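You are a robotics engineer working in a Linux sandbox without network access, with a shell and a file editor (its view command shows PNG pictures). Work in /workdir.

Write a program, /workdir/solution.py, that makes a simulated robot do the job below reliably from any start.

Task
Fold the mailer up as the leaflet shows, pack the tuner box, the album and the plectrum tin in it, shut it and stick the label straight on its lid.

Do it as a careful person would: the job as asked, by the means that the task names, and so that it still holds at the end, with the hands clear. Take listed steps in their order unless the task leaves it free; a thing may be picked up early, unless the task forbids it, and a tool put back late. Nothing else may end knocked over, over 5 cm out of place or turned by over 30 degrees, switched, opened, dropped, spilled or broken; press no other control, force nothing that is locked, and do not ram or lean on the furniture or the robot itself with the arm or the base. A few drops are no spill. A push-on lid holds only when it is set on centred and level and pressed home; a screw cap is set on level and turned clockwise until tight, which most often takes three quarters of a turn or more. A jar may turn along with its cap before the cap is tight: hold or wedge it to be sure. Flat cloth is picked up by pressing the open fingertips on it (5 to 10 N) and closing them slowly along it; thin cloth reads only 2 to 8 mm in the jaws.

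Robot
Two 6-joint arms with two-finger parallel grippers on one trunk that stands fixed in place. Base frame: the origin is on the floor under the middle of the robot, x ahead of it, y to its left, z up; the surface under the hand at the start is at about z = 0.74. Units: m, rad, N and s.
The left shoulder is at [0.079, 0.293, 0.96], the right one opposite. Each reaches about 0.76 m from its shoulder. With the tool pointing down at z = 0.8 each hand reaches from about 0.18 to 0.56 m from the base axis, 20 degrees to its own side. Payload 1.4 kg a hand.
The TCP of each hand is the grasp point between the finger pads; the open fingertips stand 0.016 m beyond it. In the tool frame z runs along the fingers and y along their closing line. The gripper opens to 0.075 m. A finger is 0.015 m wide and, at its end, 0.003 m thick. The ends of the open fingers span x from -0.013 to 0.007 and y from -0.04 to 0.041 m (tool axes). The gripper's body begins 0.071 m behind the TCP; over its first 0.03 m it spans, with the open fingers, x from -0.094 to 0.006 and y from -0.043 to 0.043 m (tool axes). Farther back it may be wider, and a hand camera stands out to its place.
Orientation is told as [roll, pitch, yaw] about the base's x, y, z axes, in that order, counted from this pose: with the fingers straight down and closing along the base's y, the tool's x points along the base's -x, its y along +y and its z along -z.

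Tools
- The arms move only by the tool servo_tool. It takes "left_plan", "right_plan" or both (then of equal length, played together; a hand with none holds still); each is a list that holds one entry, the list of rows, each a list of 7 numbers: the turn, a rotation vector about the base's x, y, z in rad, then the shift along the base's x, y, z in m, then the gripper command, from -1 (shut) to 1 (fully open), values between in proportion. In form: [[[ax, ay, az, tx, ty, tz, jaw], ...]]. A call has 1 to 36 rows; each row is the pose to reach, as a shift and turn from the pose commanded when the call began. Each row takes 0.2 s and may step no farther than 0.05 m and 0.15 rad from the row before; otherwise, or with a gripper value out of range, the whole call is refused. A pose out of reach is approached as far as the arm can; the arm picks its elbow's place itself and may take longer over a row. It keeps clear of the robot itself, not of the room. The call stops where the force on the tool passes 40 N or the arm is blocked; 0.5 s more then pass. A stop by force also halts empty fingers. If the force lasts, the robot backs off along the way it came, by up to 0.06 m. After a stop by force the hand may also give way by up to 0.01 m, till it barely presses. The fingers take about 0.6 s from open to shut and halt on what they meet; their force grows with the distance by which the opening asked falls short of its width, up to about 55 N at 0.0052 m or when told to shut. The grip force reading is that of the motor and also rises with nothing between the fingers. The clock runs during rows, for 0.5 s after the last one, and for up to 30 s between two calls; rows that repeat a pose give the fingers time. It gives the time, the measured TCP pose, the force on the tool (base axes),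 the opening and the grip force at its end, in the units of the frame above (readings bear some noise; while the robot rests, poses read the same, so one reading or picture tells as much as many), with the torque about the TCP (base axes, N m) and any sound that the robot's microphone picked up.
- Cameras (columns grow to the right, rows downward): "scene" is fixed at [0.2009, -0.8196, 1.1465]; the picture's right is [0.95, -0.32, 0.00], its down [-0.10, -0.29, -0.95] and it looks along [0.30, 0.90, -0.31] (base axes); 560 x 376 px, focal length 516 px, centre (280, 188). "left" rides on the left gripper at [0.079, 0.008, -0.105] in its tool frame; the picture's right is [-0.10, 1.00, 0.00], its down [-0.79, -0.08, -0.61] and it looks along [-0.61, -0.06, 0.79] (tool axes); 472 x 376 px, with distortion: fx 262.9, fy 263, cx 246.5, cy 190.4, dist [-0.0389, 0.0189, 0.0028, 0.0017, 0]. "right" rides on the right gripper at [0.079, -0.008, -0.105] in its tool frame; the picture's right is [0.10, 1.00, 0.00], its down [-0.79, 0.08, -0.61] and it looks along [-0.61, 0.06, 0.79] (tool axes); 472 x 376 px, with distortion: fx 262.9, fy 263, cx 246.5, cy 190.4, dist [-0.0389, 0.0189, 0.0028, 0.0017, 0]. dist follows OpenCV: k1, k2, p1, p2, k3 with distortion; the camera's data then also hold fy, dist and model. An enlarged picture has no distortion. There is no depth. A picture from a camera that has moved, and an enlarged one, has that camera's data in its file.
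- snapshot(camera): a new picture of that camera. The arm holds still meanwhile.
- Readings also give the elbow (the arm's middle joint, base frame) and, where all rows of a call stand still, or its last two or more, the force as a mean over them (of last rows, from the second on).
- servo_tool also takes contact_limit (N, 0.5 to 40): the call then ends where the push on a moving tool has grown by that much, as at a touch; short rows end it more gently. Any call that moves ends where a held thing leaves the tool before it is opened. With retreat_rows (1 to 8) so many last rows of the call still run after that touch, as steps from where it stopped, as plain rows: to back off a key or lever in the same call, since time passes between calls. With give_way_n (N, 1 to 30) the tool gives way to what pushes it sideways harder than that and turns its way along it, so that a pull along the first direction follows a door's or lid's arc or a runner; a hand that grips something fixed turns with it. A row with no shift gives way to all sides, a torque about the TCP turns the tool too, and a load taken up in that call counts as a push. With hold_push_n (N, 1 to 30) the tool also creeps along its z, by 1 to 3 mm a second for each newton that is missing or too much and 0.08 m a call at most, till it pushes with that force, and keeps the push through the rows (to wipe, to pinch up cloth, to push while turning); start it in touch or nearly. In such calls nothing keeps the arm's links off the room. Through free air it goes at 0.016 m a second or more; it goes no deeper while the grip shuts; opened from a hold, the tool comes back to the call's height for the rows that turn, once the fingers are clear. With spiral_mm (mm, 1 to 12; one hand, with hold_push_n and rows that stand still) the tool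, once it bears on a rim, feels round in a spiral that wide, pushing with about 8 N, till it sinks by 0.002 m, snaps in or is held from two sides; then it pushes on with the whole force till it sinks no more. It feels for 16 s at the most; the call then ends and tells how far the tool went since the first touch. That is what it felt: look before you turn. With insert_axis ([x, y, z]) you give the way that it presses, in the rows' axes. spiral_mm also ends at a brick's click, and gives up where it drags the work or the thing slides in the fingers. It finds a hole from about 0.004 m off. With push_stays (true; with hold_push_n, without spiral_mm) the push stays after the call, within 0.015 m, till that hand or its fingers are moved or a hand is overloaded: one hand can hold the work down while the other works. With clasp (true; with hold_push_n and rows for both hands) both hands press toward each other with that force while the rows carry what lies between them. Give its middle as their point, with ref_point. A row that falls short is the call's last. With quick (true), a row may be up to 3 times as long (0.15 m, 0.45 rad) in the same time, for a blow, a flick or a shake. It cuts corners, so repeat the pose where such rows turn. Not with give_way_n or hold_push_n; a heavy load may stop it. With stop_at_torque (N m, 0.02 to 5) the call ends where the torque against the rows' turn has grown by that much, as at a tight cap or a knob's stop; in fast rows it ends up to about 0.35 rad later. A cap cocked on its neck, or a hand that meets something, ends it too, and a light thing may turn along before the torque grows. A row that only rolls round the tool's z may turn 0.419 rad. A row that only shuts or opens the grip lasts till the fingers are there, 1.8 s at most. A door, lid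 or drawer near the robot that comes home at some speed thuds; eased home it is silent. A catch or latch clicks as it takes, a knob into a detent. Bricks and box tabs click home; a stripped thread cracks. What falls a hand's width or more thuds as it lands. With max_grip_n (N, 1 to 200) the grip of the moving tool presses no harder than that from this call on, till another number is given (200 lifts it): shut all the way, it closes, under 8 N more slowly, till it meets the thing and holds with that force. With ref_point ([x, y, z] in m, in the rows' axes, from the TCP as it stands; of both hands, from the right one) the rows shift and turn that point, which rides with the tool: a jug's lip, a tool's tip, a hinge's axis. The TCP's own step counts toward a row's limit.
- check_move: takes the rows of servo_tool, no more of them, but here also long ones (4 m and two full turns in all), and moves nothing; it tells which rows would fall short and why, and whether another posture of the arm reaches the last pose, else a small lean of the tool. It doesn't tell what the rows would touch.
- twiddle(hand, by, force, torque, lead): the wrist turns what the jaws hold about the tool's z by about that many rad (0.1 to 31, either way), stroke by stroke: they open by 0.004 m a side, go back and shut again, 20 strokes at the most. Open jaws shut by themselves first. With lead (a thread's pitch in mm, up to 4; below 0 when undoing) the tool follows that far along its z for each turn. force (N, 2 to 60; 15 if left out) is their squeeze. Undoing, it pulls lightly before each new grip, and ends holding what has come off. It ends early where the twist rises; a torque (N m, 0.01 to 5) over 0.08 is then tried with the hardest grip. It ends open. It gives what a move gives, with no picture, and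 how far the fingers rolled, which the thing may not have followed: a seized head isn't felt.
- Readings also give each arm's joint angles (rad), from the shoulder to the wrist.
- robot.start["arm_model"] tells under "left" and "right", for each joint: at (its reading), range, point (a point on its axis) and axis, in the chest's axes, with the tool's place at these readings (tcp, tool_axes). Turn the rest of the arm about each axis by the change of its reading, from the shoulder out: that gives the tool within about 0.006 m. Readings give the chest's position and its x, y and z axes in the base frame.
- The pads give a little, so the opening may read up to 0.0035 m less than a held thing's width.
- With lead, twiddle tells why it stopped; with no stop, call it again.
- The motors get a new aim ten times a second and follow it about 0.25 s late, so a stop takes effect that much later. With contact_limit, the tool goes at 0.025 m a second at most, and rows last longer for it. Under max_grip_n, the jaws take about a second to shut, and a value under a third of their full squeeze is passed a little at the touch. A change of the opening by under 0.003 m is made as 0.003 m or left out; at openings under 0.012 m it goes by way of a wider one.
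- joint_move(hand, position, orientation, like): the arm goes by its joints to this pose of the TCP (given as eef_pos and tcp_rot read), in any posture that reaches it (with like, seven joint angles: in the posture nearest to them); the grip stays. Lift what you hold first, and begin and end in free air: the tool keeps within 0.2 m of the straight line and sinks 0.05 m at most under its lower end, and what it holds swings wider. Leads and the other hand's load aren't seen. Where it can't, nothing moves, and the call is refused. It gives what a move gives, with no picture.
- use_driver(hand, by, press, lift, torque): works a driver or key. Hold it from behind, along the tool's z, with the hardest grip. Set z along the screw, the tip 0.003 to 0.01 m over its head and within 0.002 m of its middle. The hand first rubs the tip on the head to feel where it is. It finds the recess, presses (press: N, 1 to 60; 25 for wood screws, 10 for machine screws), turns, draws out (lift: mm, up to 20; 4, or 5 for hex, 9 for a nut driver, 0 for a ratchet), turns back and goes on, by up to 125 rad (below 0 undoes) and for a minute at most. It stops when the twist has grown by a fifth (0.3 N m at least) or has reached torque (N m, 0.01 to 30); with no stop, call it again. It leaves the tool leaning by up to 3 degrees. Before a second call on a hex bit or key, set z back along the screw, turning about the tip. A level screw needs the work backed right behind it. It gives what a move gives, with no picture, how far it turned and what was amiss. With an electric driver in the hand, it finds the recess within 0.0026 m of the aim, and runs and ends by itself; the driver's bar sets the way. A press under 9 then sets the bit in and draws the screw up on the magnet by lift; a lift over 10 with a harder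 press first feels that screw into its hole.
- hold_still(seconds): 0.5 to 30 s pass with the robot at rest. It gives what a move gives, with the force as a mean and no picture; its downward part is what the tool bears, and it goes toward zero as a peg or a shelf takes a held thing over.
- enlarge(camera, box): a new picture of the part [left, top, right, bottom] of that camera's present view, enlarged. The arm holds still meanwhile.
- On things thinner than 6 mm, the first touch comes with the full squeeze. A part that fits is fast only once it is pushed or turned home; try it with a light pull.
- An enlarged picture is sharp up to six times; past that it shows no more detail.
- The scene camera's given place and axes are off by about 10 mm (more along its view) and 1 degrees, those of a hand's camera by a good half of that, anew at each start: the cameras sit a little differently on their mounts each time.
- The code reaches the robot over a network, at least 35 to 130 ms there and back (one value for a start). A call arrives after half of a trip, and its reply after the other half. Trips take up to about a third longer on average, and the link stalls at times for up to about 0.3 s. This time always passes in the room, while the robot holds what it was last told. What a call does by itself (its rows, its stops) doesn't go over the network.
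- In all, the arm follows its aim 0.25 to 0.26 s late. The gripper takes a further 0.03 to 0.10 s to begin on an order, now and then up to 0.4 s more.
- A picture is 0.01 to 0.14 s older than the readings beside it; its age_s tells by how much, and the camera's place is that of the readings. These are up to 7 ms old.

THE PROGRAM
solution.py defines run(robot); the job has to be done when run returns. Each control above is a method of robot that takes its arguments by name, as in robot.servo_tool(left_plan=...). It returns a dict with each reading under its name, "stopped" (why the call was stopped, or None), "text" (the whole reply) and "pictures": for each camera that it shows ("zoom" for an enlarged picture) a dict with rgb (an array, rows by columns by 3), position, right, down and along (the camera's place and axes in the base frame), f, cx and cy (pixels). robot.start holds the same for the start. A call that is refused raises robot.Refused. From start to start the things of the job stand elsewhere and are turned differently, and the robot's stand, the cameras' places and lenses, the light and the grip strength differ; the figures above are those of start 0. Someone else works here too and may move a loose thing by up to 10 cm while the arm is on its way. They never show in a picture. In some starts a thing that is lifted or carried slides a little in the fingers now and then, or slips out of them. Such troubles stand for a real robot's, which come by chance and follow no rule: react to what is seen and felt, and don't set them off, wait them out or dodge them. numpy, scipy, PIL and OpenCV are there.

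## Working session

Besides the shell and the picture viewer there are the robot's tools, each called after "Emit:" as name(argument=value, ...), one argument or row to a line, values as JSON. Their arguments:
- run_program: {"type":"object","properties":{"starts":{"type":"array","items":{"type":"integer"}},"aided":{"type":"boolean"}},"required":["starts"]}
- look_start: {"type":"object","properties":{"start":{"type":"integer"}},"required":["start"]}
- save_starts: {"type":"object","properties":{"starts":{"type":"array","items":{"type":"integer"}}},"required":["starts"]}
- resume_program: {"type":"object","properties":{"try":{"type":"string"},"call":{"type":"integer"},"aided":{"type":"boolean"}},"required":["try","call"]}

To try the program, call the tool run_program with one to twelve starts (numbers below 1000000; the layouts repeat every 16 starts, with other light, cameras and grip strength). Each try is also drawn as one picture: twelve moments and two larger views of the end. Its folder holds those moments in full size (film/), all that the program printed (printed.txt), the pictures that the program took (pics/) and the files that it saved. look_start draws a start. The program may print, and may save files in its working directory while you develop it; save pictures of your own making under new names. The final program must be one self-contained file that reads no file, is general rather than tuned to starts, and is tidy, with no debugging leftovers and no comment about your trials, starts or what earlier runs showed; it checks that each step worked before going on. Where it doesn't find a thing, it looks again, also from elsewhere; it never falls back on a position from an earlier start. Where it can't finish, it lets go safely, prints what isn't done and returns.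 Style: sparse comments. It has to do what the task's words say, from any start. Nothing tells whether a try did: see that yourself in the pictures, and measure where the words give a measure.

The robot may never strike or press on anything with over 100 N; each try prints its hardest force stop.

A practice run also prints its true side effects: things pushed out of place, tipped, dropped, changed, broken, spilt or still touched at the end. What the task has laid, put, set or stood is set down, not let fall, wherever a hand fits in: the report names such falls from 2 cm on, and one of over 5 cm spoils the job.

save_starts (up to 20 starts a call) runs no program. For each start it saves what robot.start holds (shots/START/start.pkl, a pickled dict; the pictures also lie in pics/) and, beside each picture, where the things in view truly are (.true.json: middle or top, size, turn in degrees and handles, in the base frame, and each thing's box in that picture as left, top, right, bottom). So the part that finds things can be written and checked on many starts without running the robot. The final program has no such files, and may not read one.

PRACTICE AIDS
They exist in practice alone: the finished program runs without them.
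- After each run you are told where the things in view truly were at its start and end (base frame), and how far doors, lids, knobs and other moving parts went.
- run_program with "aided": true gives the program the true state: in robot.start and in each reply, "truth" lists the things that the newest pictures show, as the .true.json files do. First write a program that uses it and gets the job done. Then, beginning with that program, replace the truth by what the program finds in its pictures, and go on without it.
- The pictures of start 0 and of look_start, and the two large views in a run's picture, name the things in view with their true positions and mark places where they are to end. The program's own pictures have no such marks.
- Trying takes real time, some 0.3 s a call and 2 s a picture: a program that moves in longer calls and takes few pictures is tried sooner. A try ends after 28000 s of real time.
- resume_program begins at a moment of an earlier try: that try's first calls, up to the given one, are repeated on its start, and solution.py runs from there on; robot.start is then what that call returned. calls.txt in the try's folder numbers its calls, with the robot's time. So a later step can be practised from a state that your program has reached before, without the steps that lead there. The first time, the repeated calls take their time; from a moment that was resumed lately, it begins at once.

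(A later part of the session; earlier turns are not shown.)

Emit:
run_program(
  starts=[134,135,141,129,139,143,128,137,138,133],
  aided=false,
)

```text
start 134: the program ran to its end; ended at 1682 s after 763 calls; force stops 1, the hardest at 40 N; side effects: none; picture: runs/101_start134/film.png
truly, at the start (base frame, m): mailer middle [0.333, -0.123, 0.741], turned -93.0 degrees; tuner box middle [0.37, 0.202, 0.749], turned 116.0 degrees; mailer inside top [0.337, -0.123, 0.743], turned -93.0 degrees; album middle [0.613, 0.132, 0.748], turned 165.0 degrees; plectrum tin middle [0.275, 0.187, 0.748], turned -89.0 degrees; label middle [0.505, -0.37, 0.815], turned -95.0 degrees; mailer left inner wall middle [0.345, 0.086, 0.741], turned to 0.0 degrees (shut 90.0, open 0.0); mailer left wall top middle [0.343, 0.052, 0.741], turned to 0.0 degrees (shut 90.0, open 0.0); mailer left outer wall middle [0.341, 0.017, 0.741], turned to 0.0 degrees (shut 90.0, open 0.0); mailer right outer wall middle [0.324, -0.263, 0.741], turned to 0.0 degrees (shut 90.0, open 0.0); mailer back wall middle [0.431, -0.129, 0.741], turned to -0.0 degrees (shut 90.0, open 0.0); mailer right back ear middle [0.421, -0.263, 0.741], turned to 0.0 degrees (shut 90.0, open 0.0); mailer left front ear middle [0.244, 0.017, 0.741], turned to -0.0 degrees (shut 90.0, open 0.0); mailer right wall top middle [0.322, -0.297, 0.741], turned to 0.0 degrees (shut 90.0, open 0.0); mailer front wall middle [0.235, -0.117, 0.741], turned to 0.0 degrees (shut 90.0, open 0.0); mailer right front ear middle [0.228, -0.252, 0.741], turned to -0.0 degrees (shut 90.0, open 0.0)
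truly, at the end (base frame, m): label middle [0.348, -0.022, 0.804], turned -95.0 degrees; mailer right wall top middle [0.335, -0.105, 0.804], turned to 92.5 degrees (shut 90.0, open 0.0); mailer left wall top middle [0.353, 0.105, 0.804], turned to 91.5 degrees (shut 90.0, open 0.0); mailer left front ear middle [0.316, 0.108, 0.772], turned to 89.6 degrees (shut 90.0, open 0.0); mailer left lid wing middle [0.352, 0.096, 0.779], turned to 92.1 degrees (shut 90.0, open 0.0); mailer right lid wing middle [0.336, -0.095, 0.779], turned to 92.9 degrees (shut 90.0, open 0.0); mailer left outer wall middle [0.354, 0.108, 0.773], turned to 89.6 degrees (shut 90.0, open 0.0); mailer right outer wall middle [0.335, -0.108, 0.773], turned to 89.6 degrees (shut 90.0, open 0.0); mailer left inner wall middle [0.353, 0.101, 0.773], turned to 87.8 degrees (shut 90.0, open 0.0); mailer right inner wall middle [0.336, -0.101, 0.773], turned to 86.9 degrees (shut 90.0, open 0.0); mailer lid middle [0.345, 0.0, 0.802], turned to 90.9 degrees (shut 90.0, open 0.0); mailer front wall middle [0.278, 0.006, 0.773], turned to 89.2 degrees (shut 90.0, open 0.0); mailer tuck flap middle [0.281, 0.006, 0.772], turned to 88.7 degrees (shut 90.0, open 0.0)
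truly, parts that move: mailer left inner wall turns from 90 (shut) to 0 (open) degrees: 0 at the start, -0.1 to 111.9 on the way, 87.8 at the end; mailer left wall top turns from 90 (shut) to 0 (open) degrees: 0 at the start, 0 to 97.8 on the way, 91.5 at the end; mailer left outer wall turns from 90 (shut) to 0 (open) degrees: 0 at the start, -0.1 to 90.5 on the way, 89.6 at the end; mailer right outer wall turns from 90 (shut) to 0 (open) degrees: 0 at the start, -0.1 to 90.2 on the way, 89.6 at the end; mailer back wall turns from 90 (shut) to 0 (open) degrees: -0 at the start, -0 to 147.9 on the way, 91.2 at the end; mailer right back ear turns from 90 (shut) to 0 (open) degrees: 0 at the start, -13.4 to 160.6 on the way, 89.6 at the end; mailer left front ear turns from 90 (shut) to 0 (open) degrees: -0 at the start, -23.4 to 148 on the way, 89.6 at the end; mailer right wall top turns from 90 (shut) to 0 (open) degrees: 0 at the start, 0 to 98.2 on the way, 92.5 at the end
DONE 20

start 135: the program ran to its end; ended at 1719 s after 784 calls; force stops 0; side effects: none; picture: runs/101_start135/film.png
truly, at the start (base frame, m): mailer middle [0.357, -0.152, 0.741], turned -107.0 degrees; tuner box middle [0.413, 0.193, 0.749], turned -82.0 degrees; mailer inside top [0.361, -0.154, 0.743], turned -107.0 degrees; album middle [0.608, 0.075, 0.748], turned 138.0 degrees; plectrum tin middle [0.297, 0.194, 0.748], turned 51.0 degrees; label middle [0.445, -0.439, 0.815], turned -88.0 degrees; mailer left front ear middle [0.304, 0.005, 0.741], turned to -0.0 degrees (shut 90.0, open 0.0); mailer right outer wall middle [0.315, -0.286, 0.741], turned to 0.0 degrees (shut 90.0, open 0.0); mailer back wall middle [0.451, -0.182, 0.741], turned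 to -0.0 degrees (shut 90.0, open 0.0); mailer front wall middle [0.263, -0.123, 0.741], turned to 0.0 degrees (shut 90.0, open 0.0); mailer right back ear middle [0.409, -0.31, 0.741], turned to 0.0 degrees (shut 90.0, open 0.0); mailer right wall top middle [0.305, -0.319, 0.741], turned to 0.0 degrees (shut 90.0, open 0.0); mailer left wall top middle [0.409, 0.014, 0.741], turned to 0.0 degrees (shut 90.0, open 0.0); mailer right front ear middle [0.224, -0.253, 0.741], turned to -0.0 degrees (shut 90.0, open 0.0); mailer left outer wall middle [0.398, -0.019, 0.741], turned to 0.0 degrees (shut 90.0, open 0.0); mailer left inner wall middle [0.419, 0.047, 0.741], turned to 0.0 degrees (shut 90.0, open 0.0)
truly, at the end (base frame, m): label middle [0.357, -0.015, 0.804], turned -91.0 degrees; mailer left wall top middle [0.356, 0.116, 0.804], turned to 91.7 degrees (shut 90.0, open 0.0); mailer right wall top middle [0.355, -0.095, 0.804], turned to 92.1 degrees (shut 90.0, open 0.0); mailer left lid wing middle [0.356, 0.107, 0.779], turned to 92.1 degrees (shut 90.0, open 0.0); mailer left outer wall middle [0.356, 0.119, 0.773], turned to 89.6 degrees (shut 90.0, open 0.0); mailer right lid wing middle [0.355, -0.085, 0.779], turned to 93.7 degrees (shut 90.0, open 0.0); mailer left inner wall middle [0.356, 0.112, 0.773], turned to 87.7 degrees (shut 90.0, open 0.0); mailer right outer wall middle [0.355, -0.098, 0.773], turned to 89.6 degrees (shut 90.0, open 0.0); mailer right inner wall middle [0.355, -0.091, 0.773], turned to 87.2 degrees (shut 90.0, open 0.0); mailer lid middle [0.356, 0.01, 0.802], turned to 90.8 degrees (shut 90.0, open 0.0); mailer front wall middle [0.289, 0.011, 0.773], turned to 89.2 degrees (shut 90.0, open 0.0); mailer tuck flap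 middle [0.292, 0.011, 0.772], turned to 88.8 degrees (shut 90.0, open 0.0)
truly, parts that move: mailer left front ear turns from 90 (shut) to 0 (open) degrees: -0 at the start, -25.6 to 150.1 on the way, 89.6 at the end; mailer right outer wall turns from 90 (shut) to 0 (open) degrees: 0 at the start, 0 to 90.4 on the way, 89.6 at the end; mailer back wall turns from 90 (shut) to 0 (open) degrees: -0 at the start, -0 to 148 on the way, 91.2 at the end; mailer front wall turns from 90 (shut) to 0 (open) degrees: 0 at the start, 0 to 147 on the way, 89.2 at the end; mailer right back ear turns from 90 (shut) to 0 (open) degrees: 0 at the start, -13.5 to 157.3 on the way, 89.6 at the end; mailer right wall top turns from 90 (shut) to 0 (open) degrees: 0 at the start, 0 to 98.3 on the way, 92.1 at the end; mailer left wall top turns from 90 (shut) to 0 (open) degrees: 0 at the start, 0 to 98 on the way, 91.7 at the end; mailer right front ear turns from 90 (shut) to 0 (open) degrees: -0 at the start, -25.6 to 150.1 on the way, 89.6 at the end
DONE 20

start 141: the program ran to its end; ended at 1873 s after 870 calls; force stops 2, the hardest at 40 N; side effects: none; picture: runs/101_start141/film.png
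truly, at the start (base frame, m): mailer middle [0.337, -0.132, 0.741], turned -63.0 degrees; tuner box middle [0.33, 0.212, 0.749], turned -102.0 degrees; mailer inside top [0.341, -0.13, 0.743], turned -63.0 degrees; album middle [0.486, 0.19, 0.748], turned 24.0 degrees; plectrum tin middle [0.23, 0.155, 0.748], turned 2.0 degrees; label middle [0.479, -0.434, 0.815], turned -84.0 degrees; mailer front wall middle [0.25, -0.177, 0.741], turned to 0.0 degrees (shut 90.0, open 0.0); mailer back wall middle [0.425, -0.087, 0.741], turned to -0.0 degrees (shut 90.0, open 0.0); mailer left outer wall middle [0.273, -0.008, 0.741], turned to 0.0 degrees (shut 90.0, open 0.0); mailer left front ear middle [0.189, -0.057, 0.741], turned to -0.0 degrees (shut 90.0, open 0.0); mailer right outer wall middle [0.401, -0.256, 0.741], turned to 0.0 degrees (shut 90.0, open 0.0); mailer right front ear middle [0.313, -0.296, 0.741], turned to -0.0 degrees (shut 90.0, open 0.0); mailer left inner wall middle [0.241, 0.054, 0.741], turned to 0.0 degrees (shut 90.0, open 0.0); mailer left wall top middle [0.257, 0.023, 0.741], turned to 0.0 degrees (shut 90.0, open 0.0); mailer left back ear middle [0.361, 0.032, 0.741], turned to 0.0 degrees (shut 90.0, open 0.0); mailer right wall top middle [0.417, -0.287, 0.741], turned to 0.0 degrees (shut 90.0, open 0.0)
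truly, at the end (base frame, m): label middle [0.362, -0.008, 0.804], turned -92.0 degrees; mailer left wall top middle [0.367, 0.12, 0.804], turned to 92.1 degrees (shut 90.0, open 0.0); mailer right wall top middle [0.356, -0.09, 0.804], turned to 92.0 degrees (shut 90.0, open 0.0); mailer left front ear middle [0.33, 0.122, 0.772], turned to 89.6 degrees (shut 90.0, open 0.0); mailer left lid wing middle [0.366, 0.111, 0.779], turned to 92.1 degrees (shut 90.0, open 0.0); mailer left outer wall middle [0.368, 0.124, 0.773], turned to 89.6 degrees (shut 90.0, open 0.0); mailer left inner wall middle [0.367, 0.116, 0.773], turned to 87.3 degrees (shut 90.0, open 0.0); mailer right lid wing middle [0.356, -0.081, 0.779], turned to 92.4 degrees (shut 90.0, open 0.0); mailer right outer wall middle [0.355, -0.093, 0.773], turned to 89.6 degrees (shut 90.0, open 0.0); mailer right inner wall middle [0.356, -0.086, 0.773], turned to 87.3 degrees (shut 90.0, open 0.0); mailer lid middle [0.362, 0.015, 0.802], turned to 90.9 degrees (shut 90.0, open 0.0); mailer front wall middle [0.295, 0.019, 0.773], turned to 89.2 degrees (shut 90.0, open 0.0); mailer tuck flap middle [0.298, 0.019, 0.772], turned to 88.7 degrees (shut 90.0, open 0.0)
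truly, parts that move: mailer front wall turns from 90 (shut) to 0 (open) degrees: 0 at the start, 0 to 145.6 on the way, 89.2 at the end; mailer back wall turns from 90 (shut) to 0 (open) degrees: -0 at the start, -0 to 147.8 on the way, 91.2 at the end; mailer left outer wall turns from 90 (shut) to 0 (open) degrees: 0 at the start, -0.1 to 90.5 on the way, 89.6 at the end; mailer left front ear turns from 90 (shut) to 0 (open) degrees: -0 at the start, -21.7 to 144.1 on the way, 89.6 at the end; mailer right outer wall turns from 90 (shut) to 0 (open) degrees: 0 at the start, 0 to 90.4 on the way, 89.6 at the end; mailer right front ear turns from 90 (shut) to 0 (open) degrees: -0 at the start, -21.7 to 149.3 on the way, 89.6 at the end; mailer left inner wall turns from 90 (shut) to 0 (open) degrees: 0 at the start, -0.1 to 110 on the way, 87.3 at the end; mailer left wall top turns from 90 (shut) to 0 (open) degrees: 0 at the start, 0 to 97.9 on the way, 92.1 at the end
DONE 20

start 129: the program ran to its end; ended at 1729 s after 786 calls; force stops 0; side effects: none; picture: runs/101_start129/film.png
truly, at the start (base frame, m): mailer middle [0.339, -0.125, 0.741], turned -73.0 degrees; tuner box middle [0.286, 0.179, 0.749], turned -4.0 degrees; mailer inside top [0.343, -0.124, 0.743], turned -73.0 degrees; album middle [0.552, 0.269, 0.748], turned 117.0 degrees; plectrum tin middle [0.441, 0.218, 0.748], turned -142.0 degrees; label middle [0.551, -0.38, 0.815], turned -62.0 degrees; mailer right outer wall middle [0.379, -0.259, 0.741], turned to 0.0 degrees (shut 90.0, open 0.0); mailer front wall middle [0.246, -0.153, 0.741], turned to 0.0 degrees (shut 90.0, open 0.0); mailer back wall middle [0.433, -0.097, 0.741], turned to -0.0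 degrees (shut 90.0, open 0.0); mailer right wall top middle [0.389, -0.293, 0.741], turned to 0.0 degrees (shut 90.0, open 0.0); mailer right front ear middle [0.285, -0.282, 0.741], turned to -0.0 degrees (shut 90.0, open 0.0); mailer right back ear middle [0.47, -0.227, 0.741], turned to 0.0 degrees (shut 90.0, open 0.0); mailer left inner wall middle [0.28, 0.076, 0.741], turned to 0.0 degrees (shut 90.0, open 0.0); mailer right inner wall middle [0.399, -0.325, 0.741], turned to 0.0 degrees (shut 90.0, open 0.0); mailer left wall top middle [0.29, 0.043, 0.741], turned to 0.0 degrees (shut 90.0, open 0.0); mailer left back ear middle [0.394, 0.032, 0.741], turned to 0.0 degrees (shut 90.0, open 0.0)
truly, at the end (base frame, m): label middle [0.354, -0.022, 0.804], turned -97.0 degrees; mailer left wall top middle [0.365, 0.106, 0.804], turned to 92.5 degrees (shut 90.0, open 0.0); mailer right wall top middle [0.339, -0.103, 0.804], turned to 92.5 degrees (shut 90.0, open 0.0); mailer left front ear middle [0.328, 0.111, 0.772], turned to 89.6 degrees (shut 90.0, open 0.0); mailer left lid wing middle [0.363, 0.097, 0.779], turned to 92.4 degrees (shut 90.0, open 0.0); mailer left outer wall middle [0.365, 0.109, 0.773], turned to 89.6 degrees (shut 90.0, open 0.0); mailer left inner wall middle [0.365, 0.102, 0.773], turned to 86.9 degrees (shut 90.0, open 0.0); mailer right lid wing middle [0.34, -0.094, 0.779], turned to 92.4 degrees (shut 90.0, open 0.0); mailer right outer wall middle [0.339, -0.106, 0.773], turned to 89.6 degrees (shut 90.0, open 0.0); mailer right inner wall middle [0.34, -0.099, 0.773], turned to 86.8 degrees (shut 90.0, open 0.0); mailer lid middle [0.353, 0.002, 0.802], turned to 90.8 degrees (shut 90.0, open 0.0); mailer front wall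 middle [0.286, 0.01, 0.773], turned to 89.2 degrees (shut 90.0, open 0.0); mailer tuck flap middle [0.289, 0.009, 0.772], turned to 88.8 degrees (shut 90.0, open 0.0)
truly, parts that move: mailer right outer wall turns from 90 (shut) to 0 (open) degrees: 0 at the start, 0 to 90.4 on the way, 89.6 at the end; mailer front wall turns from 90 (shut) to 0 (open) degrees: 0 at the start, 0 to 145.6 on the way, 89.2 at the end; mailer back wall turns from 90 (shut) to 0 (open) degrees: -0 at the start, -0.1 to 147.9 on the way, 91.2 at the end; mailer right wall top turns from 90 (shut) to 0 (open) degrees: 0 at the start, 0 to 98.3 on the way, 92.5 at the end; mailer right front ear turns from 90 (shut) to 0 (open) degrees: -0 at the start, -21.7 to 150.5 on the way, 89.6 at the end; mailer right back ear turns from 90 (shut) to 0 (open) degrees: 0 at the start, -13.5 to 153.9 on the way, 89.6 at the end; mailer left inner wall turns from 90 (shut) to 0 (open) degrees: 0 at the start, -0.1 to 110 on the way, 86.9 at the end; mailer right inner wall turns from 90 (shut) to 0 (open) degrees: 0 at the start, 0 to 106.7 on the way, 86.8 at the end
DONE 20

start 139: the program ran to its end; ended at 1746 s after 763 calls; force stops 0; side effects: none; picture: runs/101_start139/film.png
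truly, at the start (base frame, m): mailer middle [0.451, 0.023, 0.741], turned -124.0 degrees; tuner box middle [0.515, 0.325, 0.749], turned -86.0 degrees; mailer inside top [0.454, 0.021, 0.743], turned -124.0 degrees; album middle [0.69, 0.208, 0.748], turned -127.0 degrees; plectrum tin middle [0.363, 0.254, 0.748], turned 112.0 degrees; label middle [0.523, -0.302, 0.815], turned -99.0 degrees; mailer front wall middle [0.37, 0.078, 0.741], turned to 0.0 degrees (shut 90.0, open 0.0); mailer left front ear middle [0.447, 0.189, 0.741], turned to -0.0 degrees (shut 90.0, open 0.0); mailer right front ear middle [0.295, -0.034, 0.741], turned to -0.0 degrees (shut 90.0, open 0.0); label feeder middle [0.549, -0.306, 0.777], turned -99.0 degrees; mailer right inner wall middle [0.333, -0.149, 0.741], turned to 0.0 degrees (shut 90.0, open 0.0); mailer left outer wall middle [0.53, 0.139, 0.741], turned to 0.0 degrees (shut 90.0, open 0.0); mailer left wall top middle [0.55, 0.168, 0.741], turned to 0.0 degrees (shut 90.0, open 0.0); mailer right outer wall middle [0.372, -0.092, 0.741], turned to 0.0 degrees (shut 90.0, open 0.0); mailer right wall top middle [0.352, -0.121, 0.741], turned to 0.0 degrees (shut 90.0, open 0.0); mailer left inner wall middle [0.569, 0.196, 0.741], turned to 0.0 degrees (shut 90.0, open 0.0)
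truly, at the end (base frame, m): label middle [0.342, -0.011, 0.804], turned -94.0 degrees; mailer left wall top middle [0.349, 0.116, 0.804], turned to 92.2 degrees (shut 90.0, open 0.0); mailer right wall top middle [0.333, -0.094, 0.804], turned to 92.4 degrees (shut 90.0, open 0.0); mailer left lid wing middle [0.348, 0.107, 0.779], turned to 92.5 degrees (shut 90.0, open 0.0); mailer left outer wall middle [0.349, 0.119, 0.773], turned to 89.6 degrees (shut 90.0, open 0.0); mailer left inner wall middle [0.349, 0.112, 0.773], turned to 87.2 degrees (shut 90.0, open 0.0); mailer right lid wing middle [0.333, -0.084, 0.779], turned to 93.2 degrees (shut 90.0, open 0.0); mailer right outer wall middle [0.332, -0.097, 0.773], turned to 89.6 degrees (shut 90.0, open 0.0); mailer right inner wall middle [0.333, -0.09, 0.773], turned to 87.0 degrees (shut 90.0, open 0.0); mailer lid middle [0.341, 0.011, 0.802], turned to 90.9 degrees (shut 90.0, open 0.0); mailer front wall middle [0.274, 0.016, 0.773], turned to 89.3 degrees (shut 90.0, open 0.0); mailer tuck flap middle [0.277, 0.016, 0.772], turned to 88.7 degrees (shut 90.0, open 0.0); mailer back wall middle [0.406, 0.006, 0.773], turned to 91.1 degrees (shut 90.0, open 0.0)
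truly, parts that move: mailer front wall turns from 90 (shut) to 0 (open) degrees: 0 at the start, 0 to 144.9 on the way, 89.3 at the end; mailer left front ear turns from 90 (shut) to 0 (open) degrees: -0 at the start, -19.8 to 144.6 on the way, 89.6 at the end; mailer right front ear turns from 90 (shut) to 0 (open) degrees: -0 at the start, -19.8 to 150.3 on the way, 89.6 at the end; mailer right inner wall turns from 90 (shut) to 0 (open) degrees: 0 at the start, -0.1 to 110.1 on the way, 87 at the end; mailer left outer wall turns from 90 (shut) to 0 (open) degrees: 0 at the start, 0 to 90.4 on the way, 89.6 at the end; mailer left wall top turns from 90 (shut) to 0 (open) degrees: 0 at the start, 0 to 98.7 on the way, 92.2 at the end; mailer right outer wall turns from 90 (shut) to 0 (open) degrees: 0 at the start, 0 to 90.4 on the way, 89.6 at the end; mailer right wall top turns from 90 (shut) to 0 (open) degrees: 0 at the start, 0 to 98.3 on the way, 92.4 at the end
DONE 20

start 143: the program ran to its end; ended at 1828 s after 826 calls; force stops 0; side effects: none; picture: runs/101_start143/film.png
truly, at the start (base frame, m): mailer middle [0.325, -0.094, 0.741], turned -110.0 degrees; tuner box middle [0.369, 0.216, 0.749], turned -56.0 degrees; mailer inside top [0.329, -0.096, 0.743], turned -110.0 degrees; album middle [0.554, 0.086, 0.748], turned -31.0 degrees; plectrum tin middle [0.247, 0.179, 0.748], turned -79.0 degrees; label middle [0.528, -0.445, 0.815], turned -85.0 degrees; mailer left front ear middle [0.281, 0.066, 0.741], turned to -0.0 degrees (shut 90.0, open 0.0); mailer right back ear middle [0.368, -0.254, 0.741], turned to 0.0 degrees (shut 90.0, open 0.0); mailer right outer wall middle [0.276, -0.225, 0.741],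 turned to 0.0 degrees (shut 90.0, open 0.0); mailer left wall top middle [0.386, 0.07, 0.741], turned to 0.0 degrees (shut 90.0, open 0.0); mailer right wall top middle [0.264, -0.258, 0.741], turned to 0.0 degrees (shut 90.0, open 0.0); mailer left inner wall middle [0.398, 0.102, 0.741], turned to 0.0 degrees (shut 90.0, open 0.0); mailer left outer wall middle [0.374, 0.037, 0.741], turned to 0.0 degrees (shut 90.0, open 0.0); mailer right inner wall middle [0.252, -0.29, 0.741], turned to 0.0 degrees (shut 90.0, open 0.0); mailer back wall middle [0.417, -0.128, 0.741], turned to -0.0 degrees (shut 90.0, open 0.0); mailer right lid wing middle [0.467, -0.276, 0.741], turned to 0.0 degrees (shut 90.0, open 0.0)
truly, at the end (base frame, m): label middle [0.358, 0.004, 0.804], turned -91.0 degrees; mailer left wall top middle [0.359, 0.133, 0.804], turned to 91.5 degrees (shut 90.0, open 0.0); mailer right wall top middle [0.353, -0.077, 0.804], turned to 90.8 degrees (shut 90.0, open 0.0); mailer left lid wing middle [0.359, 0.124, 0.779], turned to 92.4 degrees (shut 90.0, open 0.0); mailer left outer wall middle [0.359, 0.137, 0.773], turned to 89.6 degrees (shut 90.0, open 0.0); mailer left inner wall middle [0.359, 0.13, 0.773], turned to 87.9 degrees (shut 90.0, open 0.0); mailer right lid wing middle [0.353, -0.068, 0.779], turned to 92.4 degrees (shut 90.0, open 0.0); mailer right outer wall middle [0.353, -0.08, 0.773], turned to 89.6 degrees (shut 90.0, open 0.0); mailer right inner wall middle [0.353, -0.073, 0.773], turned to 88.6 degrees (shut 90.0, open 0.0); mailer lid middle [0.357, 0.028, 0.802], turned to 90.9 degrees (shut 90.0, open 0.0); mailer front wall middle [0.289, 0.03, 0.773], turned to 89.2 degrees (shut 90.0, open 0.0); mailer tuck flap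 middle [0.292, 0.03, 0.772], turned to 88.7 degrees (shut 90.0, open 0.0); mailer back wall middle [0.422, 0.026, 0.773], turned to 91.2 degrees (shut 90.0, open 0.0)
truly, parts that move: mailer left front ear turns from 90 (shut) to 0 (open) degrees: -0 at the start, -22.5 to 146.2 on the way, 89.6 at the end; mailer right back ear turns from 90 (shut) to 0 (open) degrees: 0 at the start, -13.4 to 158.9 on the way, 89.6 at the end; mailer right outer wall turns from 90 (shut) to 0 (open) degrees: 0 at the start, 0 to 90.4 on the way, 89.6 at the end; mailer left wall top turns from 90 (shut) to 0 (open) degrees: 0 at the start, 0 to 98.2 on the way, 91.5 at the end; mailer right wall top turns from 90 (shut) to 0 (open) degrees: 0 at the start, 0 to 98.3 on the way, 90.8 at the end; mailer left inner wall turns from 90 (shut) to 0 (open) degrees: 0 at the start, 0 to 109.3 on the way, 87.9 at the end; mailer left outer wall turns from 90 (shut) to 0 (open) degrees: 0 at the start, -0.1 to 90.4 on the way, 89.6 at the end; mailer right inner wall turns from 90 (shut) to 0 (open) degrees: 0 at the start, -0.1 to 110.7 on the way, 88.6 at the end
DONE 20

start 128: the program ran to its end; ended at 1830 s after 884 calls; force stops 4, the hardest at 40 N; side effects: none; picture: runs/101_start128/film.png
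truly, at the start (base frame, m): mailer middle [0.388, -0.068, 0.741], turned -99.0 degrees; tuner box middle [0.375, 0.299, 0.749], turned -35.0 degrees; mailer inside top [0.392, -0.069, 0.743], turned -99.0 degrees; album middle [0.529, 0.209, 0.748], turned -82.0 degrees; plectrum tin middle [0.264, 0.238, 0.748], turned -91.0 degrees; label middle [0.512, -0.298, 0.815], turned -105.0 degrees; mailer right front ear middle [0.272, -0.186, 0.741], turned to 0.0 degrees (shut 90.0, open 0.0); mailer front wall middle [0.292, -0.053, 0.741], turned to 0.0 degrees (shut 90.0, open 0.0); mailer left inner wall middle [0.421, 0.139, 0.742], turned to 0.0 degrees (shut 90.0, open 0.0); mailer right outer wall middle [0.366, -0.206, 0.742], turned to 0.0 degrees (shut 90.0, open 0.0); mailer left wall top middle [0.416, 0.105, 0.742], turned to 0.0 degrees (shut 90.0, open 0.0); mailer left front ear middle [0.314, 0.08, 0.742], turned to 0.0 degrees (shut 90.0, open 0.0); mailer right wall top middle [0.361, -0.241, 0.742], turned to 0.0 degrees (shut 90.0, open 0.0); mailer left outer wall middle [0.41, 0.07, 0.741], turned to 0.0 degrees (shut 90.0, open 0.0); mailer right inner wall middle [0.356, -0.275, 0.742], turned to 0.0 degrees (shut 90.0, open 0.0); mailer right back ear middle [0.463, -0.216, 0.741], turned to 0.0 degrees (shut 90.0, open 0.0)
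truly, at the end (base frame, m): mailer middle [0.371, 0.016, 0.741], turned -90.0 degrees; tuner box middle [0.37, -0.03, 0.752], turned -86.0 degrees; mailer inside top [0.375, 0.016, 0.743], turned -90.0 degrees; album middle [0.364, -0.025, 0.769], turned 94.0 degrees; plectrum tin middle [0.362, 0.066, 0.751], turned 91.0 degrees; label middle [0.512, -0.298, 0.815], turned -105.0 degrees; mailer left lid wing middle [0.411, 0.112, 0.871], turned to 92.8 degrees (shut 90.0, open 0.0); mailer tuck flap middle [0.407, 0.016, 0.938], turned to 80.6 degrees (shut 90.0, open 0.0); mailer right lid wing middle [0.425, -0.101, 0.871], turned to 28.4 degrees (shut 90.0, open 0.0); mailer left wall top middle [0.37, 0.121, 0.805], turned to 90.0 degrees (shut 90.0, open 0.0); mailer right wall top middle [0.372, -0.089, 0.805], turned to 84.5 degrees (shut 90.0, open 0.0); mailer lid middle [0.436, 0.016, 0.869], turned to 0.6 degrees (shut 90.0, open 0.0); mailer left front ear middle [0.333, 0.121, 0.772], turned to 89.6 degrees (shut 90.0, open 0.0); mailer left outer wall middle [0.37, 0.124, 0.773], turned to 89.6 degrees (shut 90.0, open 0.0); mailer left inner wall middle [0.37, 0.117, 0.773], turned to 89.4 degrees (shut 90.0, open 0.0); mailer right front ear middle [0.335, -0.089, 0.772], turned to 89.6 degrees (shut 90.0, open 0.0)
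truly, parts that move: mailer right front ear turns from 90 (shut) to 0 (open) degrees: 0 at the start, -13.8 to 150.5 on the way, 89.6 at the end; mailer front wall turns from 90 (shut) to 0 (open) degrees: 0 at the start, 0 to 142.8 on the way, 89.3 at the end; mailer left inner wall turns from 90 (shut) to 0 (open) degrees: 0 at the start, -0.1 to 110.7 on the way, 89.4 at the end; mailer right outer wall turns from 90 (shut) to 0 (open) degrees: 0 at the start, 0 to 90.4 on the way, 89.6 at the end; mailer left wall top turns from 90 (shut) to 0 (open) degrees: 0 at the start, 0 to 98.8 on the way, 90 at the end; mailer left front ear turns from 90 (shut) to 0 (open) degrees: 0 at the start, -13.8 to 140.7 on the way, 89.6 at the end; mailer right wall top turns from 90 (shut) to 0 (open) degrees: 0 at the start, 0 to 98.1 on the way, 84.5 at the end; mailer left outer wall turns from 90 (shut) to 0 (open) degrees: 0 at the start, 0 to 90.5 on the way, 89.6 at the end
STOPPED at 16 fold the right wing a wing of the lid doesn't stay folded

start 137: the program ran to its end; ended at 1604 s after 712 calls; force stops 0; side effects: none; picture: runs/101_start137/film.png
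truly, at the start (base frame, m): mailer middle [0.433, 0.034, 0.741], turned -107.0 degrees; tuner box middle [0.352, 0.353, 0.749], turned 142.0 degrees; mailer inside top [0.437, 0.033, 0.743], turned -107.0 degrees; album middle [0.554, 0.331, 0.748], turned -171.0 degrees; plectrum tin middle [0.625, 0.25, 0.748], turned 67.0 degrees; label middle [0.531, -0.246, 0.815], turned -84.0 degrees; mailer right front ear middle [0.302, -0.067, 0.741], turned to -0.0 degrees (shut 90.0, open 0.0); mailer left front ear middle [0.38, 0.191, 0.741], turned to 0.0 degrees (shut 90.0, open 0.0); mailer front wall middle [0.34, 0.062, 0.741], turned to 0.0 degrees (shut 90.0, open 0.0); mailer right outer wall middle [0.393, -0.1, 0.742], turned to 0.0 degrees (shut 90.0, open 0.0); mailer right wall top middle [0.383, -0.133, 0.742], turned to 0.0 degrees (shut 90.0, open 0.0); mailer right inner wall middle [0.373, -0.166, 0.742], turned to 0.0 degrees (shut 90.0, open 0.0); mailer left wall top middle [0.484, 0.201, 0.742], turned to 0.0 degrees (shut 90.0, open 0.0); mailer left outer wall middle [0.474, 0.168, 0.742], turned to 0.0 degrees (shut 90.0, open 0.0); mailer left inner wall middle [0.494, 0.234, 0.742], turned to 0.0 degrees (shut 90.0, open 0.0); mailer right back ear middle [0.487, -0.123, 0.742], turned to 0.0 degrees (shut 90.0, open 0.0)
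truly, at the end (base frame, m): label middle [0.354, -0.006, 0.804], turned -97.0 degrees; mailer left wall top middle [0.368, 0.122, 0.805], turned to 89.1 degrees (shut 90.0, open 0.0); mailer right wall top middle [0.34, -0.087, 0.804], turned to 92.2 degrees (shut 90.0, open 0.0); mailer left lid wing middle [0.366, 0.113, 0.779], turned to 92.7 degrees (shut 90.0, open 0.0); mailer left outer wall middle [0.369, 0.125, 0.773], turned to 89.6 degrees (shut 90.0, open 0.0); mailer left inner wall middle [0.368, 0.118, 0.774], turned to 90.3 degrees (shut 90.0, open 0.0); mailer right outer wall middle [0.34, -0.09, 0.773], turned to 89.6 degrees (shut 90.0, open 0.0); mailer right lid wing middle [0.341, -0.077, 0.779], turned to 93.2 degrees (shut 90.0, open 0.0); mailer right inner wall middle [0.341, -0.083, 0.773], turned to 87.2 degrees (shut 90.0, open 0.0); mailer lid middle [0.354, 0.018, 0.802], turned to 90.9 degrees (shut 90.0, open 0.0); mailer front wall middle [0.288, 0.026, 0.773], turned to 89.2 degrees (shut 90.0, open 0.0); mailer tuck flap middle [0.291, 0.026, 0.772], turned to 88.8 degrees (shut 90.0, open 0.0)
truly, parts that move: mailer right front ear turns from 90 (shut) to 0 (open) degrees: -0 at the start, -21.4 to 152.2 on the way, 89.6 at the end; mailer left front ear turns from 90 (shut) to 0 (open) degrees: 0 at the start, -21.4 to 141.9 on the way, 89.6 at the end; mailer front wall turns from 90 (shut) to 0 (open) degrees: 0 at the start, 0 to 145.5 on the way, 89.2 at the end; mailer right outer wall turns from 90 (shut) to 0 (open) degrees: 0 at the start, 0 to 90.4 on the way, 89.6 at the end; mailer right wall top turns from 90 (shut) to 0 (open) degrees: 0 at the start, 0 to 98.3 on the way, 92.2 at the end; mailer right inner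 wall turns from 90 (shut) to 0 (open) degrees: 0 at the start, -0.1 to 105.4 on the way, 87.2 at the end; mailer left wall top turns from 90 (shut) to 0 (open) degrees: 0 at the start, 0 to 98.2 on the way, 89.1 at the end; mailer left outer wall turns from 90 (shut) to 0 (open) degrees: 0 at the start, 0 to 90.1 on the way, 89.6 at the end
DONE 20

start 138: the program ran to its end; ended at 1595 s after 708 calls; force stops 0; side effects: none; picture: runs/101_start138/film.png
truly, at the start (base frame, m): mailer middle [0.334, 0.061, 0.741], turned -98.0 degrees; tuner box middle [0.457, 0.365, 0.749], turned 88.0 degrees; mailer inside top [0.338, 0.061, 0.743], turned -98.0 degrees; album middle [0.571, 0.39, 0.748], turned -20.0 degrees; plectrum tin middle [0.321, 0.416, 0.748], turned 74.0 degrees; label middle [0.499, -0.239, 0.815], turned -82.0 degrees; mailer right front ear middle [0.219, -0.058, 0.741], turned to -0.0 degrees (shut 90.0, open 0.0); mailer right outer wall middle [0.314, -0.077, 0.741], turned to 0.0 degrees (shut 90.0, open 0.0); mailer right wall top middle [0.309, -0.112, 0.741], turned to 0.0 degrees (shut 90.0, open 0.0); mailer front wall middle [0.237, 0.075, 0.741], turned to 0.0 degrees (shut 90.0, open 0.0); mailer right inner wall middle [0.304, -0.146, 0.741], turned to 0.0 degrees (shut 90.0, open 0.0); mailer right back ear middle [0.41, -0.086, 0.741], turned to 0.0 degrees (shut 90.0, open 0.0); mailer back wall middle [0.431, 0.047, 0.741], turned to -0.0 degrees (shut 90.0, open 0.0); mailer left front ear middle [0.258, 0.209, 0.741], turned to -0.0 degrees (shut 90.0, open 0.0); mailer left outer wall middle [0.354, 0.2, 0.741], turned to 0.0 degrees (shut 90.0, open 0.0); mailer right lid wing middle [0.51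, -0.086, 0.741], turned to 0.0 degrees (shut 90.0, open 0.0)
truly, at the end (base frame, m): label middle [0.362, -0.009, 0.804], turned -94.0 degrees; mailer left wall top middle [0.37, 0.119, 0.804], turned to 92.0 degrees (shut 90.0, open 0.0); mailer right wall top middle [0.356, -0.091, 0.804], turned to 92.4 degrees (shut 90.0, open 0.0); mailer left lid wing middle [0.369, 0.109, 0.779], turned to 92.8 degrees (shut 90.0, open 0.0); mailer left outer wall middle [0.37, 0.122, 0.773], turned to 89.6 degrees (shut 90.0, open 0.0); mailer left inner wall middle [0.37, 0.115, 0.773], turned to 87.3 degrees (shut 90.0, open 0.0); mailer right lid wing middle [0.356, -0.082, 0.779], turned to 92.7 degrees (shut 90.0, open 0.0); mailer right outer wall middle [0.355, -0.095, 0.773], turned to 89.6 degrees (shut 90.0, open 0.0); mailer right inner wall middle [0.356, -0.088, 0.773], turned to 87.0 degrees (shut 90.0, open 0.0); mailer lid middle [0.363, 0.014, 0.802], turned to 90.9 degrees (shut 90.0, open 0.0); mailer front wall middle [0.296, 0.018, 0.773], turned to 89.2 degrees (shut 90.0, open 0.0); mailer tuck flap middle [0.299, 0.018, 0.772], turned to 88.7 degrees (shut 90.0, open 0.0); label feeder middle [0.525, -0.235, 0.777], turned -81.0 degrees
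truly, parts that move: mailer right front ear turns from 90 (shut) to 0 (open) degrees: -0 at the start, -23 to 153.6 on the way, 89.6 at the end; mailer right outer wall turns from 90 (shut) to 0 (open) degrees: 0 at the start, -0.1 to 90.4 on the way, 89.6 at the end; mailer right wall top turns from 90 (shut) to 0 (open) degrees: 0 at the start, 0 to 98.3 on the way, 92.4 at the end; mailer front wall turns from 90 (shut) to 0 (open) degrees: 0 at the start, 0 to 146.1 on the way, 89.2 at the end; mailer right inner wall turns from 90 (shut) to 0 (open) degrees: 0 at the start, 0 to 110.7 on the way, 87 at the end; mailer right back ear turns from 90 (shut) to 0 (open) degrees: 0 at the start, -12 to 157.3 on the way, 89.6 at the end; mailer back wall turns from 90 (shut) to 0 (open) degrees: -0 at the start, -0 to 146.8 on the way, 91.2 at the end; mailer left front ear turns from 90 (shut) to 0 (open) degrees: -0 at the start, -23 to 139.4 on the way, 89.6 at the end
DONE 20

start 133: the program ran to its end; ended at 1822 s after 830 calls; force stops 0; side effects: none; picture: runs/101_start133/film.png
truly, at the start (base frame, m): mailer middle [0.324, -0.087, 0.741], turned -91.0 degrees; tuner box middle [0.447, 0.258, 0.749], turned -147.0 degrees; mailer inside top [0.328, -0.087, 0.743], turned -91.0 degrees; album middle [0.515, 0.158, 0.748], turned -170.0 degrees; plectrum tin middle [0.26, 0.208, 0.748], turned -129.0 degrees; label middle [0.467, -0.363, 0.815], turned -78.0 degrees; mailer right outer wall middle [0.322, -0.226, 0.741], turned to 0.0 degrees (shut 90.0, open 0.0); mailer right back ear middle [0.419, -0.223, 0.741], turned to 0.0 degrees (shut 90.0, open 0.0); mailer right wall top middle [0.321, -0.261, 0.741], turned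 to 0.0 degrees (shut 90.0, open 0.0); mailer back wall middle [0.422, -0.088, 0.741], turned to -0.0 degrees (shut 90.0, open 0.0); mailer right inner wall middle [0.321, -0.296, 0.741], turned to 0.0 degrees (shut 90.0, open 0.0); mailer right front ear middle [0.225, -0.22, 0.741], turned to -0.0 degrees (shut 90.0, open 0.0); mailer front wall middle [0.226, -0.085, 0.741], turned to 0.0 degrees (shut 90.0, open 0.0); mailer right lid wing middle [0.518, -0.21, 0.741], turned to 0.0 degrees (shut 90.0, open 0.0); mailer lid middle [0.518, -0.089, 0.741], turned to -0.0 degrees (shut 90.0, open 0.0); label feeder middle [0.493, -0.358, 0.777], turned -78.0 degrees
truly, at the end (base frame, m): label middle [0.356, 0.005, 0.804], turned -94.0 degrees; mailer right wall top middle [0.347, -0.077, 0.804], turned to 92.2 degrees (shut 90.0, open 0.0); mailer left wall top middle [0.361, 0.133, 0.804], turned to 91.8 degrees (shut 90.0, open 0.0); mailer left front ear middle [0.324, 0.136, 0.772], turned to 89.6 degrees (shut 90.0, open 0.0); mailer right outer wall middle [0.347, -0.08, 0.773], turned to 89.6 degrees (shut 90.0, open 0.0); mailer right lid wing middle [0.348, -0.067, 0.779], turned to 93.1 degrees (shut 90.0, open 0.0); mailer left lid wing middle [0.36, 0.124, 0.779], turned to 92.8 degrees (shut 90.0, open 0.0); mailer left outer wall middle [0.361, 0.137, 0.773], turned to 89.6 degrees (shut 90.0, open 0.0); mailer right inner wall middle [0.348, -0.073, 0.773], turned to 87.1 degrees (shut 90.0, open 0.0); mailer left inner wall middle [0.36, 0.13, 0.773], turned to 87.6 degrees (shut 90.0, open 0.0); mailer lid middle [0.354, 0.028, 0.802], turned to 90.8 degrees (shut 90.0, open 0.0); mailer front wall middle [0.287, 0.033, 0.773], turned to 89.2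 degrees (shut 90.0, open 0.0); mailer tuck flap middle [0.29, 0.032, 0.772], turned to 88.8 degrees (shut 90.0, open 0.0); label feeder middle [0.493, -0.358, 0.777], turned -78.0 degrees
truly, parts that move: mailer right outer wall turns from 90 (shut) to 0 (open) degrees: 0 at the start, 0 to 90.4 on the way, 89.6 at the end; mailer right back ear turns from 90 (shut) to 0 (open) degrees: 0 at the start, -12.9 to 160.6 on the way, 89.6 at the end; mailer right wall top turns from 90 (shut) to 0 (open) degrees: 0 at the start, 0 to 99 on the way, 92.2 at the end; mailer back wall turns from 90 (shut) to 0 (open) degrees: -0 at the start, -0 to 147.2 on the way, 91.2 at the end; mailer right inner wall turns from 90 (shut) to 0 (open) degrees: 0 at the start, 0 to 106.6 on the way, 87.1 at the end; mailer right front ear turns from 90 (shut) to 0 (open) degrees: -0 at the start, -27.8 to 149.6 on the way, 89.6 at the end; mailer front wall turns from 90 (shut) to 0 (open) degrees: 0 at the start, 0 to 148.1 on the way, 89.2 at the end; mailer right lid wing turns from 90 (shut) to 0 (open) degrees: 0 at the start, 0 to 161.3 on the way, 93.1 at the end
DONE 20
```

```bash
cd /workdir; cat runs/101_start128/log.txt | tail -75 | cut -c1-230
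```

```text
  look 319 2 share 0.82 moved [ 0. -2.] -2.0 err back 6/None(0.4) wing_l 10/None(0.9)
  !! call 320 stopped: stopped in row 33 (right hand): the force on the tool passed its limit at 40 N (the readings are from after the stop); the commanded pose is now the m
  !! call 320 the right forearm leant on something, up to 6 N
  !! call 323 the right forearm leant on something, up to 6 N
  !! call 324 the right forearm leant on something, up to 4 N
  look 335 3 share 0.83 moved [-9. -5.] -4.4 err back 87/None(0.4) lid 1/None(0.4) bear_l -15/None(0.8) wing_l 1/None(0.9) bear_r -16/None(0.8)
== 5 raise the back wall | call 335 t 624 | 
  look 346 3 share 0.81 moved [-4.  2.] -0.5 err 
  look 352 3 share 0.82 moved [-0. -1.] 0.2 err front 86/None(1.0)
    plan front_ear_plan r 0 [22 21 21  0  0  7  7  3  0  0]
    plan front_ear_plan l 0 [ 0  0  0  0  0 11 14  8  0 44]
    plan front_ear_plan r 0 [22 21 21  0  0  7 10 35 71 86]
  look 378 3 share 0.81 moved [-2. 14.] 8.1 err front 84/None(0.9) fear_l 83/None(0.8) fear_r 89/None(0.6)
== 6 fold the front ears in | call 378 t 723 | 
  look 389 3 share 0.78 moved [2. 6.] 1.1 err 
  look 395 3 share 0.82 moved [ 0. -1.] -0.7 err front 88/None(0.9)
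  look 417 3 share 0.79 moved [ 1. -0.] 0.3 err back 74/None(0.2) bear_l 85/None(0.8)
== 7 fold the left back ear in | call 417 t 805 | 
    plan back_ear_plan r 0 [ 0  1 34 10  5  4  1  0  0  0  0  0  0  1]
  look 439 3 share 0.77 moved [-3. -0.] 0.0 err back 72/None(0.4) bear_r 92/None(0.6)
== 8 fold the right back ear in | call 439 t 867 | 
    sight 452 l 0.66 [ 1.2  9.3 -1.3]
    sight 461 l 0.75 [-8.   2.2 -4.4]
  look 469 3 share 0.72 moved [ 9. -5.] 0.2 err outer_l 89/None(0.9)
  !! call 480 heard: click, click
  look 498 3 share 0.75 moved [-0.  5.] -0.1 err back 89/None(0.2) lid -3/None(0.5) outer_l 90/None(0.9) top_l 88/None(0.9) inner_l 91/None(0.9)
== 9 lock the left side | call 498 t 1009 | 
    sight 510 r 0.68 [-5.6 -6.9 -0.7]
  look 518 3 share 0.61 moved [ 1. -2.] -0.6 err outer_r 91/None(0.8)
  !! call 524 heard: click, click
  look 543 3 share 0.68 moved [2. 5.] 0.9 err outer_r 90/None(0.8) top_r 88/None(0.7) inner_r 92/None(0.0)
== 10 lock the right side | call 543 t 1103 | 
    plan put_plan l 0 [ 0  0  0 33]
  look 577 3 share 0.65 moved [-1. -0.] -0.1 err 
== 11 pack the tuner box | call 577 t 1159 | 
    plan grip_plan l 1 [ 2 18]
  look 624 3 share 0.66 moved [-0.  0.] 0.0 err 
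== 12 pack the album | call 624 t 1236 | 
    plan put_plan l 0 [ 0  0  0 37]
  look 650 3 share 0.64 moved [-0. -0.] 0.0 err 
== 13 pack the plectrum tin | call 650 t 1283 | 
    sight 662 l 0.52 [-4.4  0.  -0.2]
  look 674 3 share 0.63 moved [2. 4.] 0.2 err lid -1/None(0.1) tuck 66/None(1.0)
== 14 fold the tuck flap | call 674 t 1339 | 
  look 687 3 share 0.61 moved [-0.  0.] 0.1 err lid 2/None(0.1) tuck 81/None(0.8)
== 15 crease the tuck flap | call 687 t 1378 | 
    sight 700 l 0.87 [-5.4  6.  -2.6]
  look 712 3 share 0.65 moved [-0.  0.] 1.3 err lid 0/None(0.3) wing_l 95/None(0.8)
== 16 fold the left wing | call 712 t 1453 | 
  look 723 3 share 0.58 moved [-6.  3.] -0.2 err 
  look 729 3 share 0.63 moved [ 1. -0.] 0.2 err front 89/None(0.9)
    sight 742 r 0.78 [-10.6  -1.4  -0.4]
  !! call 744 stopped: stopped in row 6 (right hand): the held thing left the tool; the commanded pose is now the measured one
  look 755 3 share 0.66 moved [-4. 10.] 1.5 err lid 0/None(0.5) wing_r 28/None(0.8)
  FAILED: a wing of the lid doesn't stay folded
  look 758 3 share 0.65 moved [-0. -0.] -0.1 err lid 0/None(0.4) wing_r 28/None(0.8)
  look 769 3 share 0.58 moved [-7. 11.] 1.0 err 
  look 773 3 share 0.57 moved [-3.  1.] 0.0 err 
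  look 779 3 share 0.67 moved [ 1. -1.] -0.1 err front 89/None(0.9)
    sight 792 r 0.78 [-9.6 -3.5 -0.8]
  !! call 793 stopped: stopped in row 36 (right hand): the held thing left the tool; the commanded pose is now the measured one
  look 804 3 share 0.60 moved [ 1. 11.] 3.9 err lid 3/None(0.3) wing_r 29/None(0.9)
  FAILED: a wing of the lid doesn't stay folded
  look 807 3 share 0.59 moved [ 0. -0.] 0.0 err lid 3/None(0.3) wing_r 29/None(0.9)
  !! call 822 stopped: stopped in row 5 (right hand): the held thing left the tool; the commanded pose is now the measured one
  look 833 3 share 0.67 moved [-1. 13.] 3.5 err lid 3/None(0.4) wing_r 30/None(0.8)
  FAILED: a wing of the lid doesn't stay folded
  look 836 3 share 0.67 moved [ 0. -0.] -0.0 err lid 3/None(0.4) wing_r 30/None(0.8)
  look 847 3 share 0.55 moved [-8. 11.] 1.2 err 
  look 851 3 share 0.59 moved [ 0. -1.] -0.2 err 
  look 857 3 share 0.68 moved [ 2. -5.] -0.5 err front 89/None(0.9)
  !! call 872 stopped: stopped in row 6 (right hand): the held thing left the tool; the commanded pose is now the measured one
  look 883 3 share 0.61 moved [ 1. 15.] 3.4 err lid 2/None(0.3) wing_r 29/None(0.9)
  FAILED: a wing of the lid doesn't stay folded
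STOPPED at 16 fold the right wing a wing of the lid doesn't stay folded
```

```bash
cd /workdir; for s in 134 135 141 129 139 143 137 138 133; do echo "--- $s"; grep -E "FAILED|EXC|stopped|refused|thud|held label" runs/101_start$s/log.txt | cut -c1-170; done
```

```text
--- 134
  !! call 185 stopped: stopped in row 2 (left hand): the force on the tool passed its limit at 40 N (the readings are from after the stop); the commanded pose is now the 
  !! call 379 stopped: stopped in row 1 (left hand): the held thing left the tool; the commanded pose is now the measured one
  !! call 557 stopped: stopped in row 19 (left hand): the held thing left the tool; the commanded pose is now the measured one
    held label [ 2.5  3.7 -1.7] [ 0.2 -0.3 -0.5] 0.22 0.85
    held label [ 2.3  3.8 -1. ] [-0.1 -0.3 -0.5] 0.22 0.88
    held label [ 2.   3.9 -2.1] [ 0.2 -0.2 -0.5] 0.22 0.89
--- 135
  !! call 380 stopped: stopped in row 1 (left hand): the held thing left the tool; the commanded pose is now the measured one
  !! call 567 stopped: stopped in row 19 (left hand): the held thing left the tool; the commanded pose is now the measured one
    held label [ 2.4  3.  -0.3] [-0.3  0.7 -5.5] 0.21 0.9
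    held label [ 2.5  4.3 -0.2] [-0.4  0.  -6.1] 0.23 0.9
    held label [ 2.5  4.7 -0.2] [-0.6 -0.5 -6. ] 0.24 0.91
--- 141
  !! call 237 stopped: stopped in row 2 (right hand): the force on the tool passed its limit at 40 N (the readings are from after the stop); the commanded pose is now the
  !! call 278 stopped: stopped in row 2 (left hand): the force on the tool passed its limit at 40 N (the readings are from after the stop); the commanded pose is now the 
  !! call 489 stopped: stopped in row 1 (left hand): the held thing left the tool; the commanded pose is now the measured one
    held label [1.9 1.  0.2] [-0.6  0.5 -2.2] 0.23 0.63
    held label [1.8 1.1 0.4] [-0.6  0.1 -2.2] 0.22 0.59
    held label [1.8 2.3 0.2] [-1.1  0.4 -1.9] 0.22 0.58
--- 129
    held label [-2.9  0.3 -1.5] [ 0.4 -0.6  7.9] 0.23 0.93
    held label [-3.5 -0.2 -0.3] [-0.2 -0.7  7.9] 0.25 0.93
    held label [-3.2 -0.3 -1.8] [ 0.4 -0.4  8. ] 0.25 0.93
--- 139
  !! call 442 stopped: stopped in row 16 (left hand): the held thing left the tool; the commanded pose is now the measured one
  !! call 562 stopped: stopped in row 19 (left hand): the held thing left the tool; the commanded pose is now the measured one
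    held label [-1.6  0.6 -0.4] [ 0.9 -1.1 -0.1] 0.25 0.82
    held label [-0.   0.1 -0.4] [ 1.2 -0.4 -0.7] 0.23 0.84
    held label [-1.   0.6 -0.8] [ 0.8 -0.2 -0.2] 0.23 0.8
--- 143
    held label [-1.   2.6 -3.9] [-1.1 -0.5 -1.5] 0.22 0.59
    held label [-1.3  2.7 -2.9] [-1.6 -0.7 -1.4] 0.21 0.89
    held label [-0.6  2.5 -4.4] [-1.8  0.1 -1.6] 0.2 0.9
--- 137
    held label [ 2.2 -1.9  0.4] [ 0.2 -0.3 -0.4] 0.24 0.91
    held label [ 2.6 -1.5 -1. ] [ 0.8 -1.3  0.1] 0.25 0.88
    held label [ 3.4 -2.3 -0.9] [ 0.7 -0.7 -0.3] 0.25 0.85
--- 138
    held label [-3.9  0.6 -1. ] [-0.2  1.7  1.1] 0.2 0.89
    held label [-4.1  1.6 -2.3] [-0.   0.6  1.2] 0.22 0.91
    held label [-4.   0.9 -1.3] [-0.   0.4  1.1] 0.23 0.91
--- 133
  !! call 545 stopped: stopped in row 15 (left hand): the held thing left the tool; the commanded pose is now the measured one
  !! call 630 stopped: stopped in row 17 (left hand): the held thing left the tool; the commanded pose is now the measured one
    held label [-0.9  1.7 -0.7] [ 0.5 -1.3 -3.9] 0.25 0.91
    held label [-1.7  2.6 -0.6] [ 0.6 -0.6 -3.8] 0.23 0.92
    held label [-1.   2.  -0.7] [ 0.6  0.1 -3.9] 0.22 0.92
```

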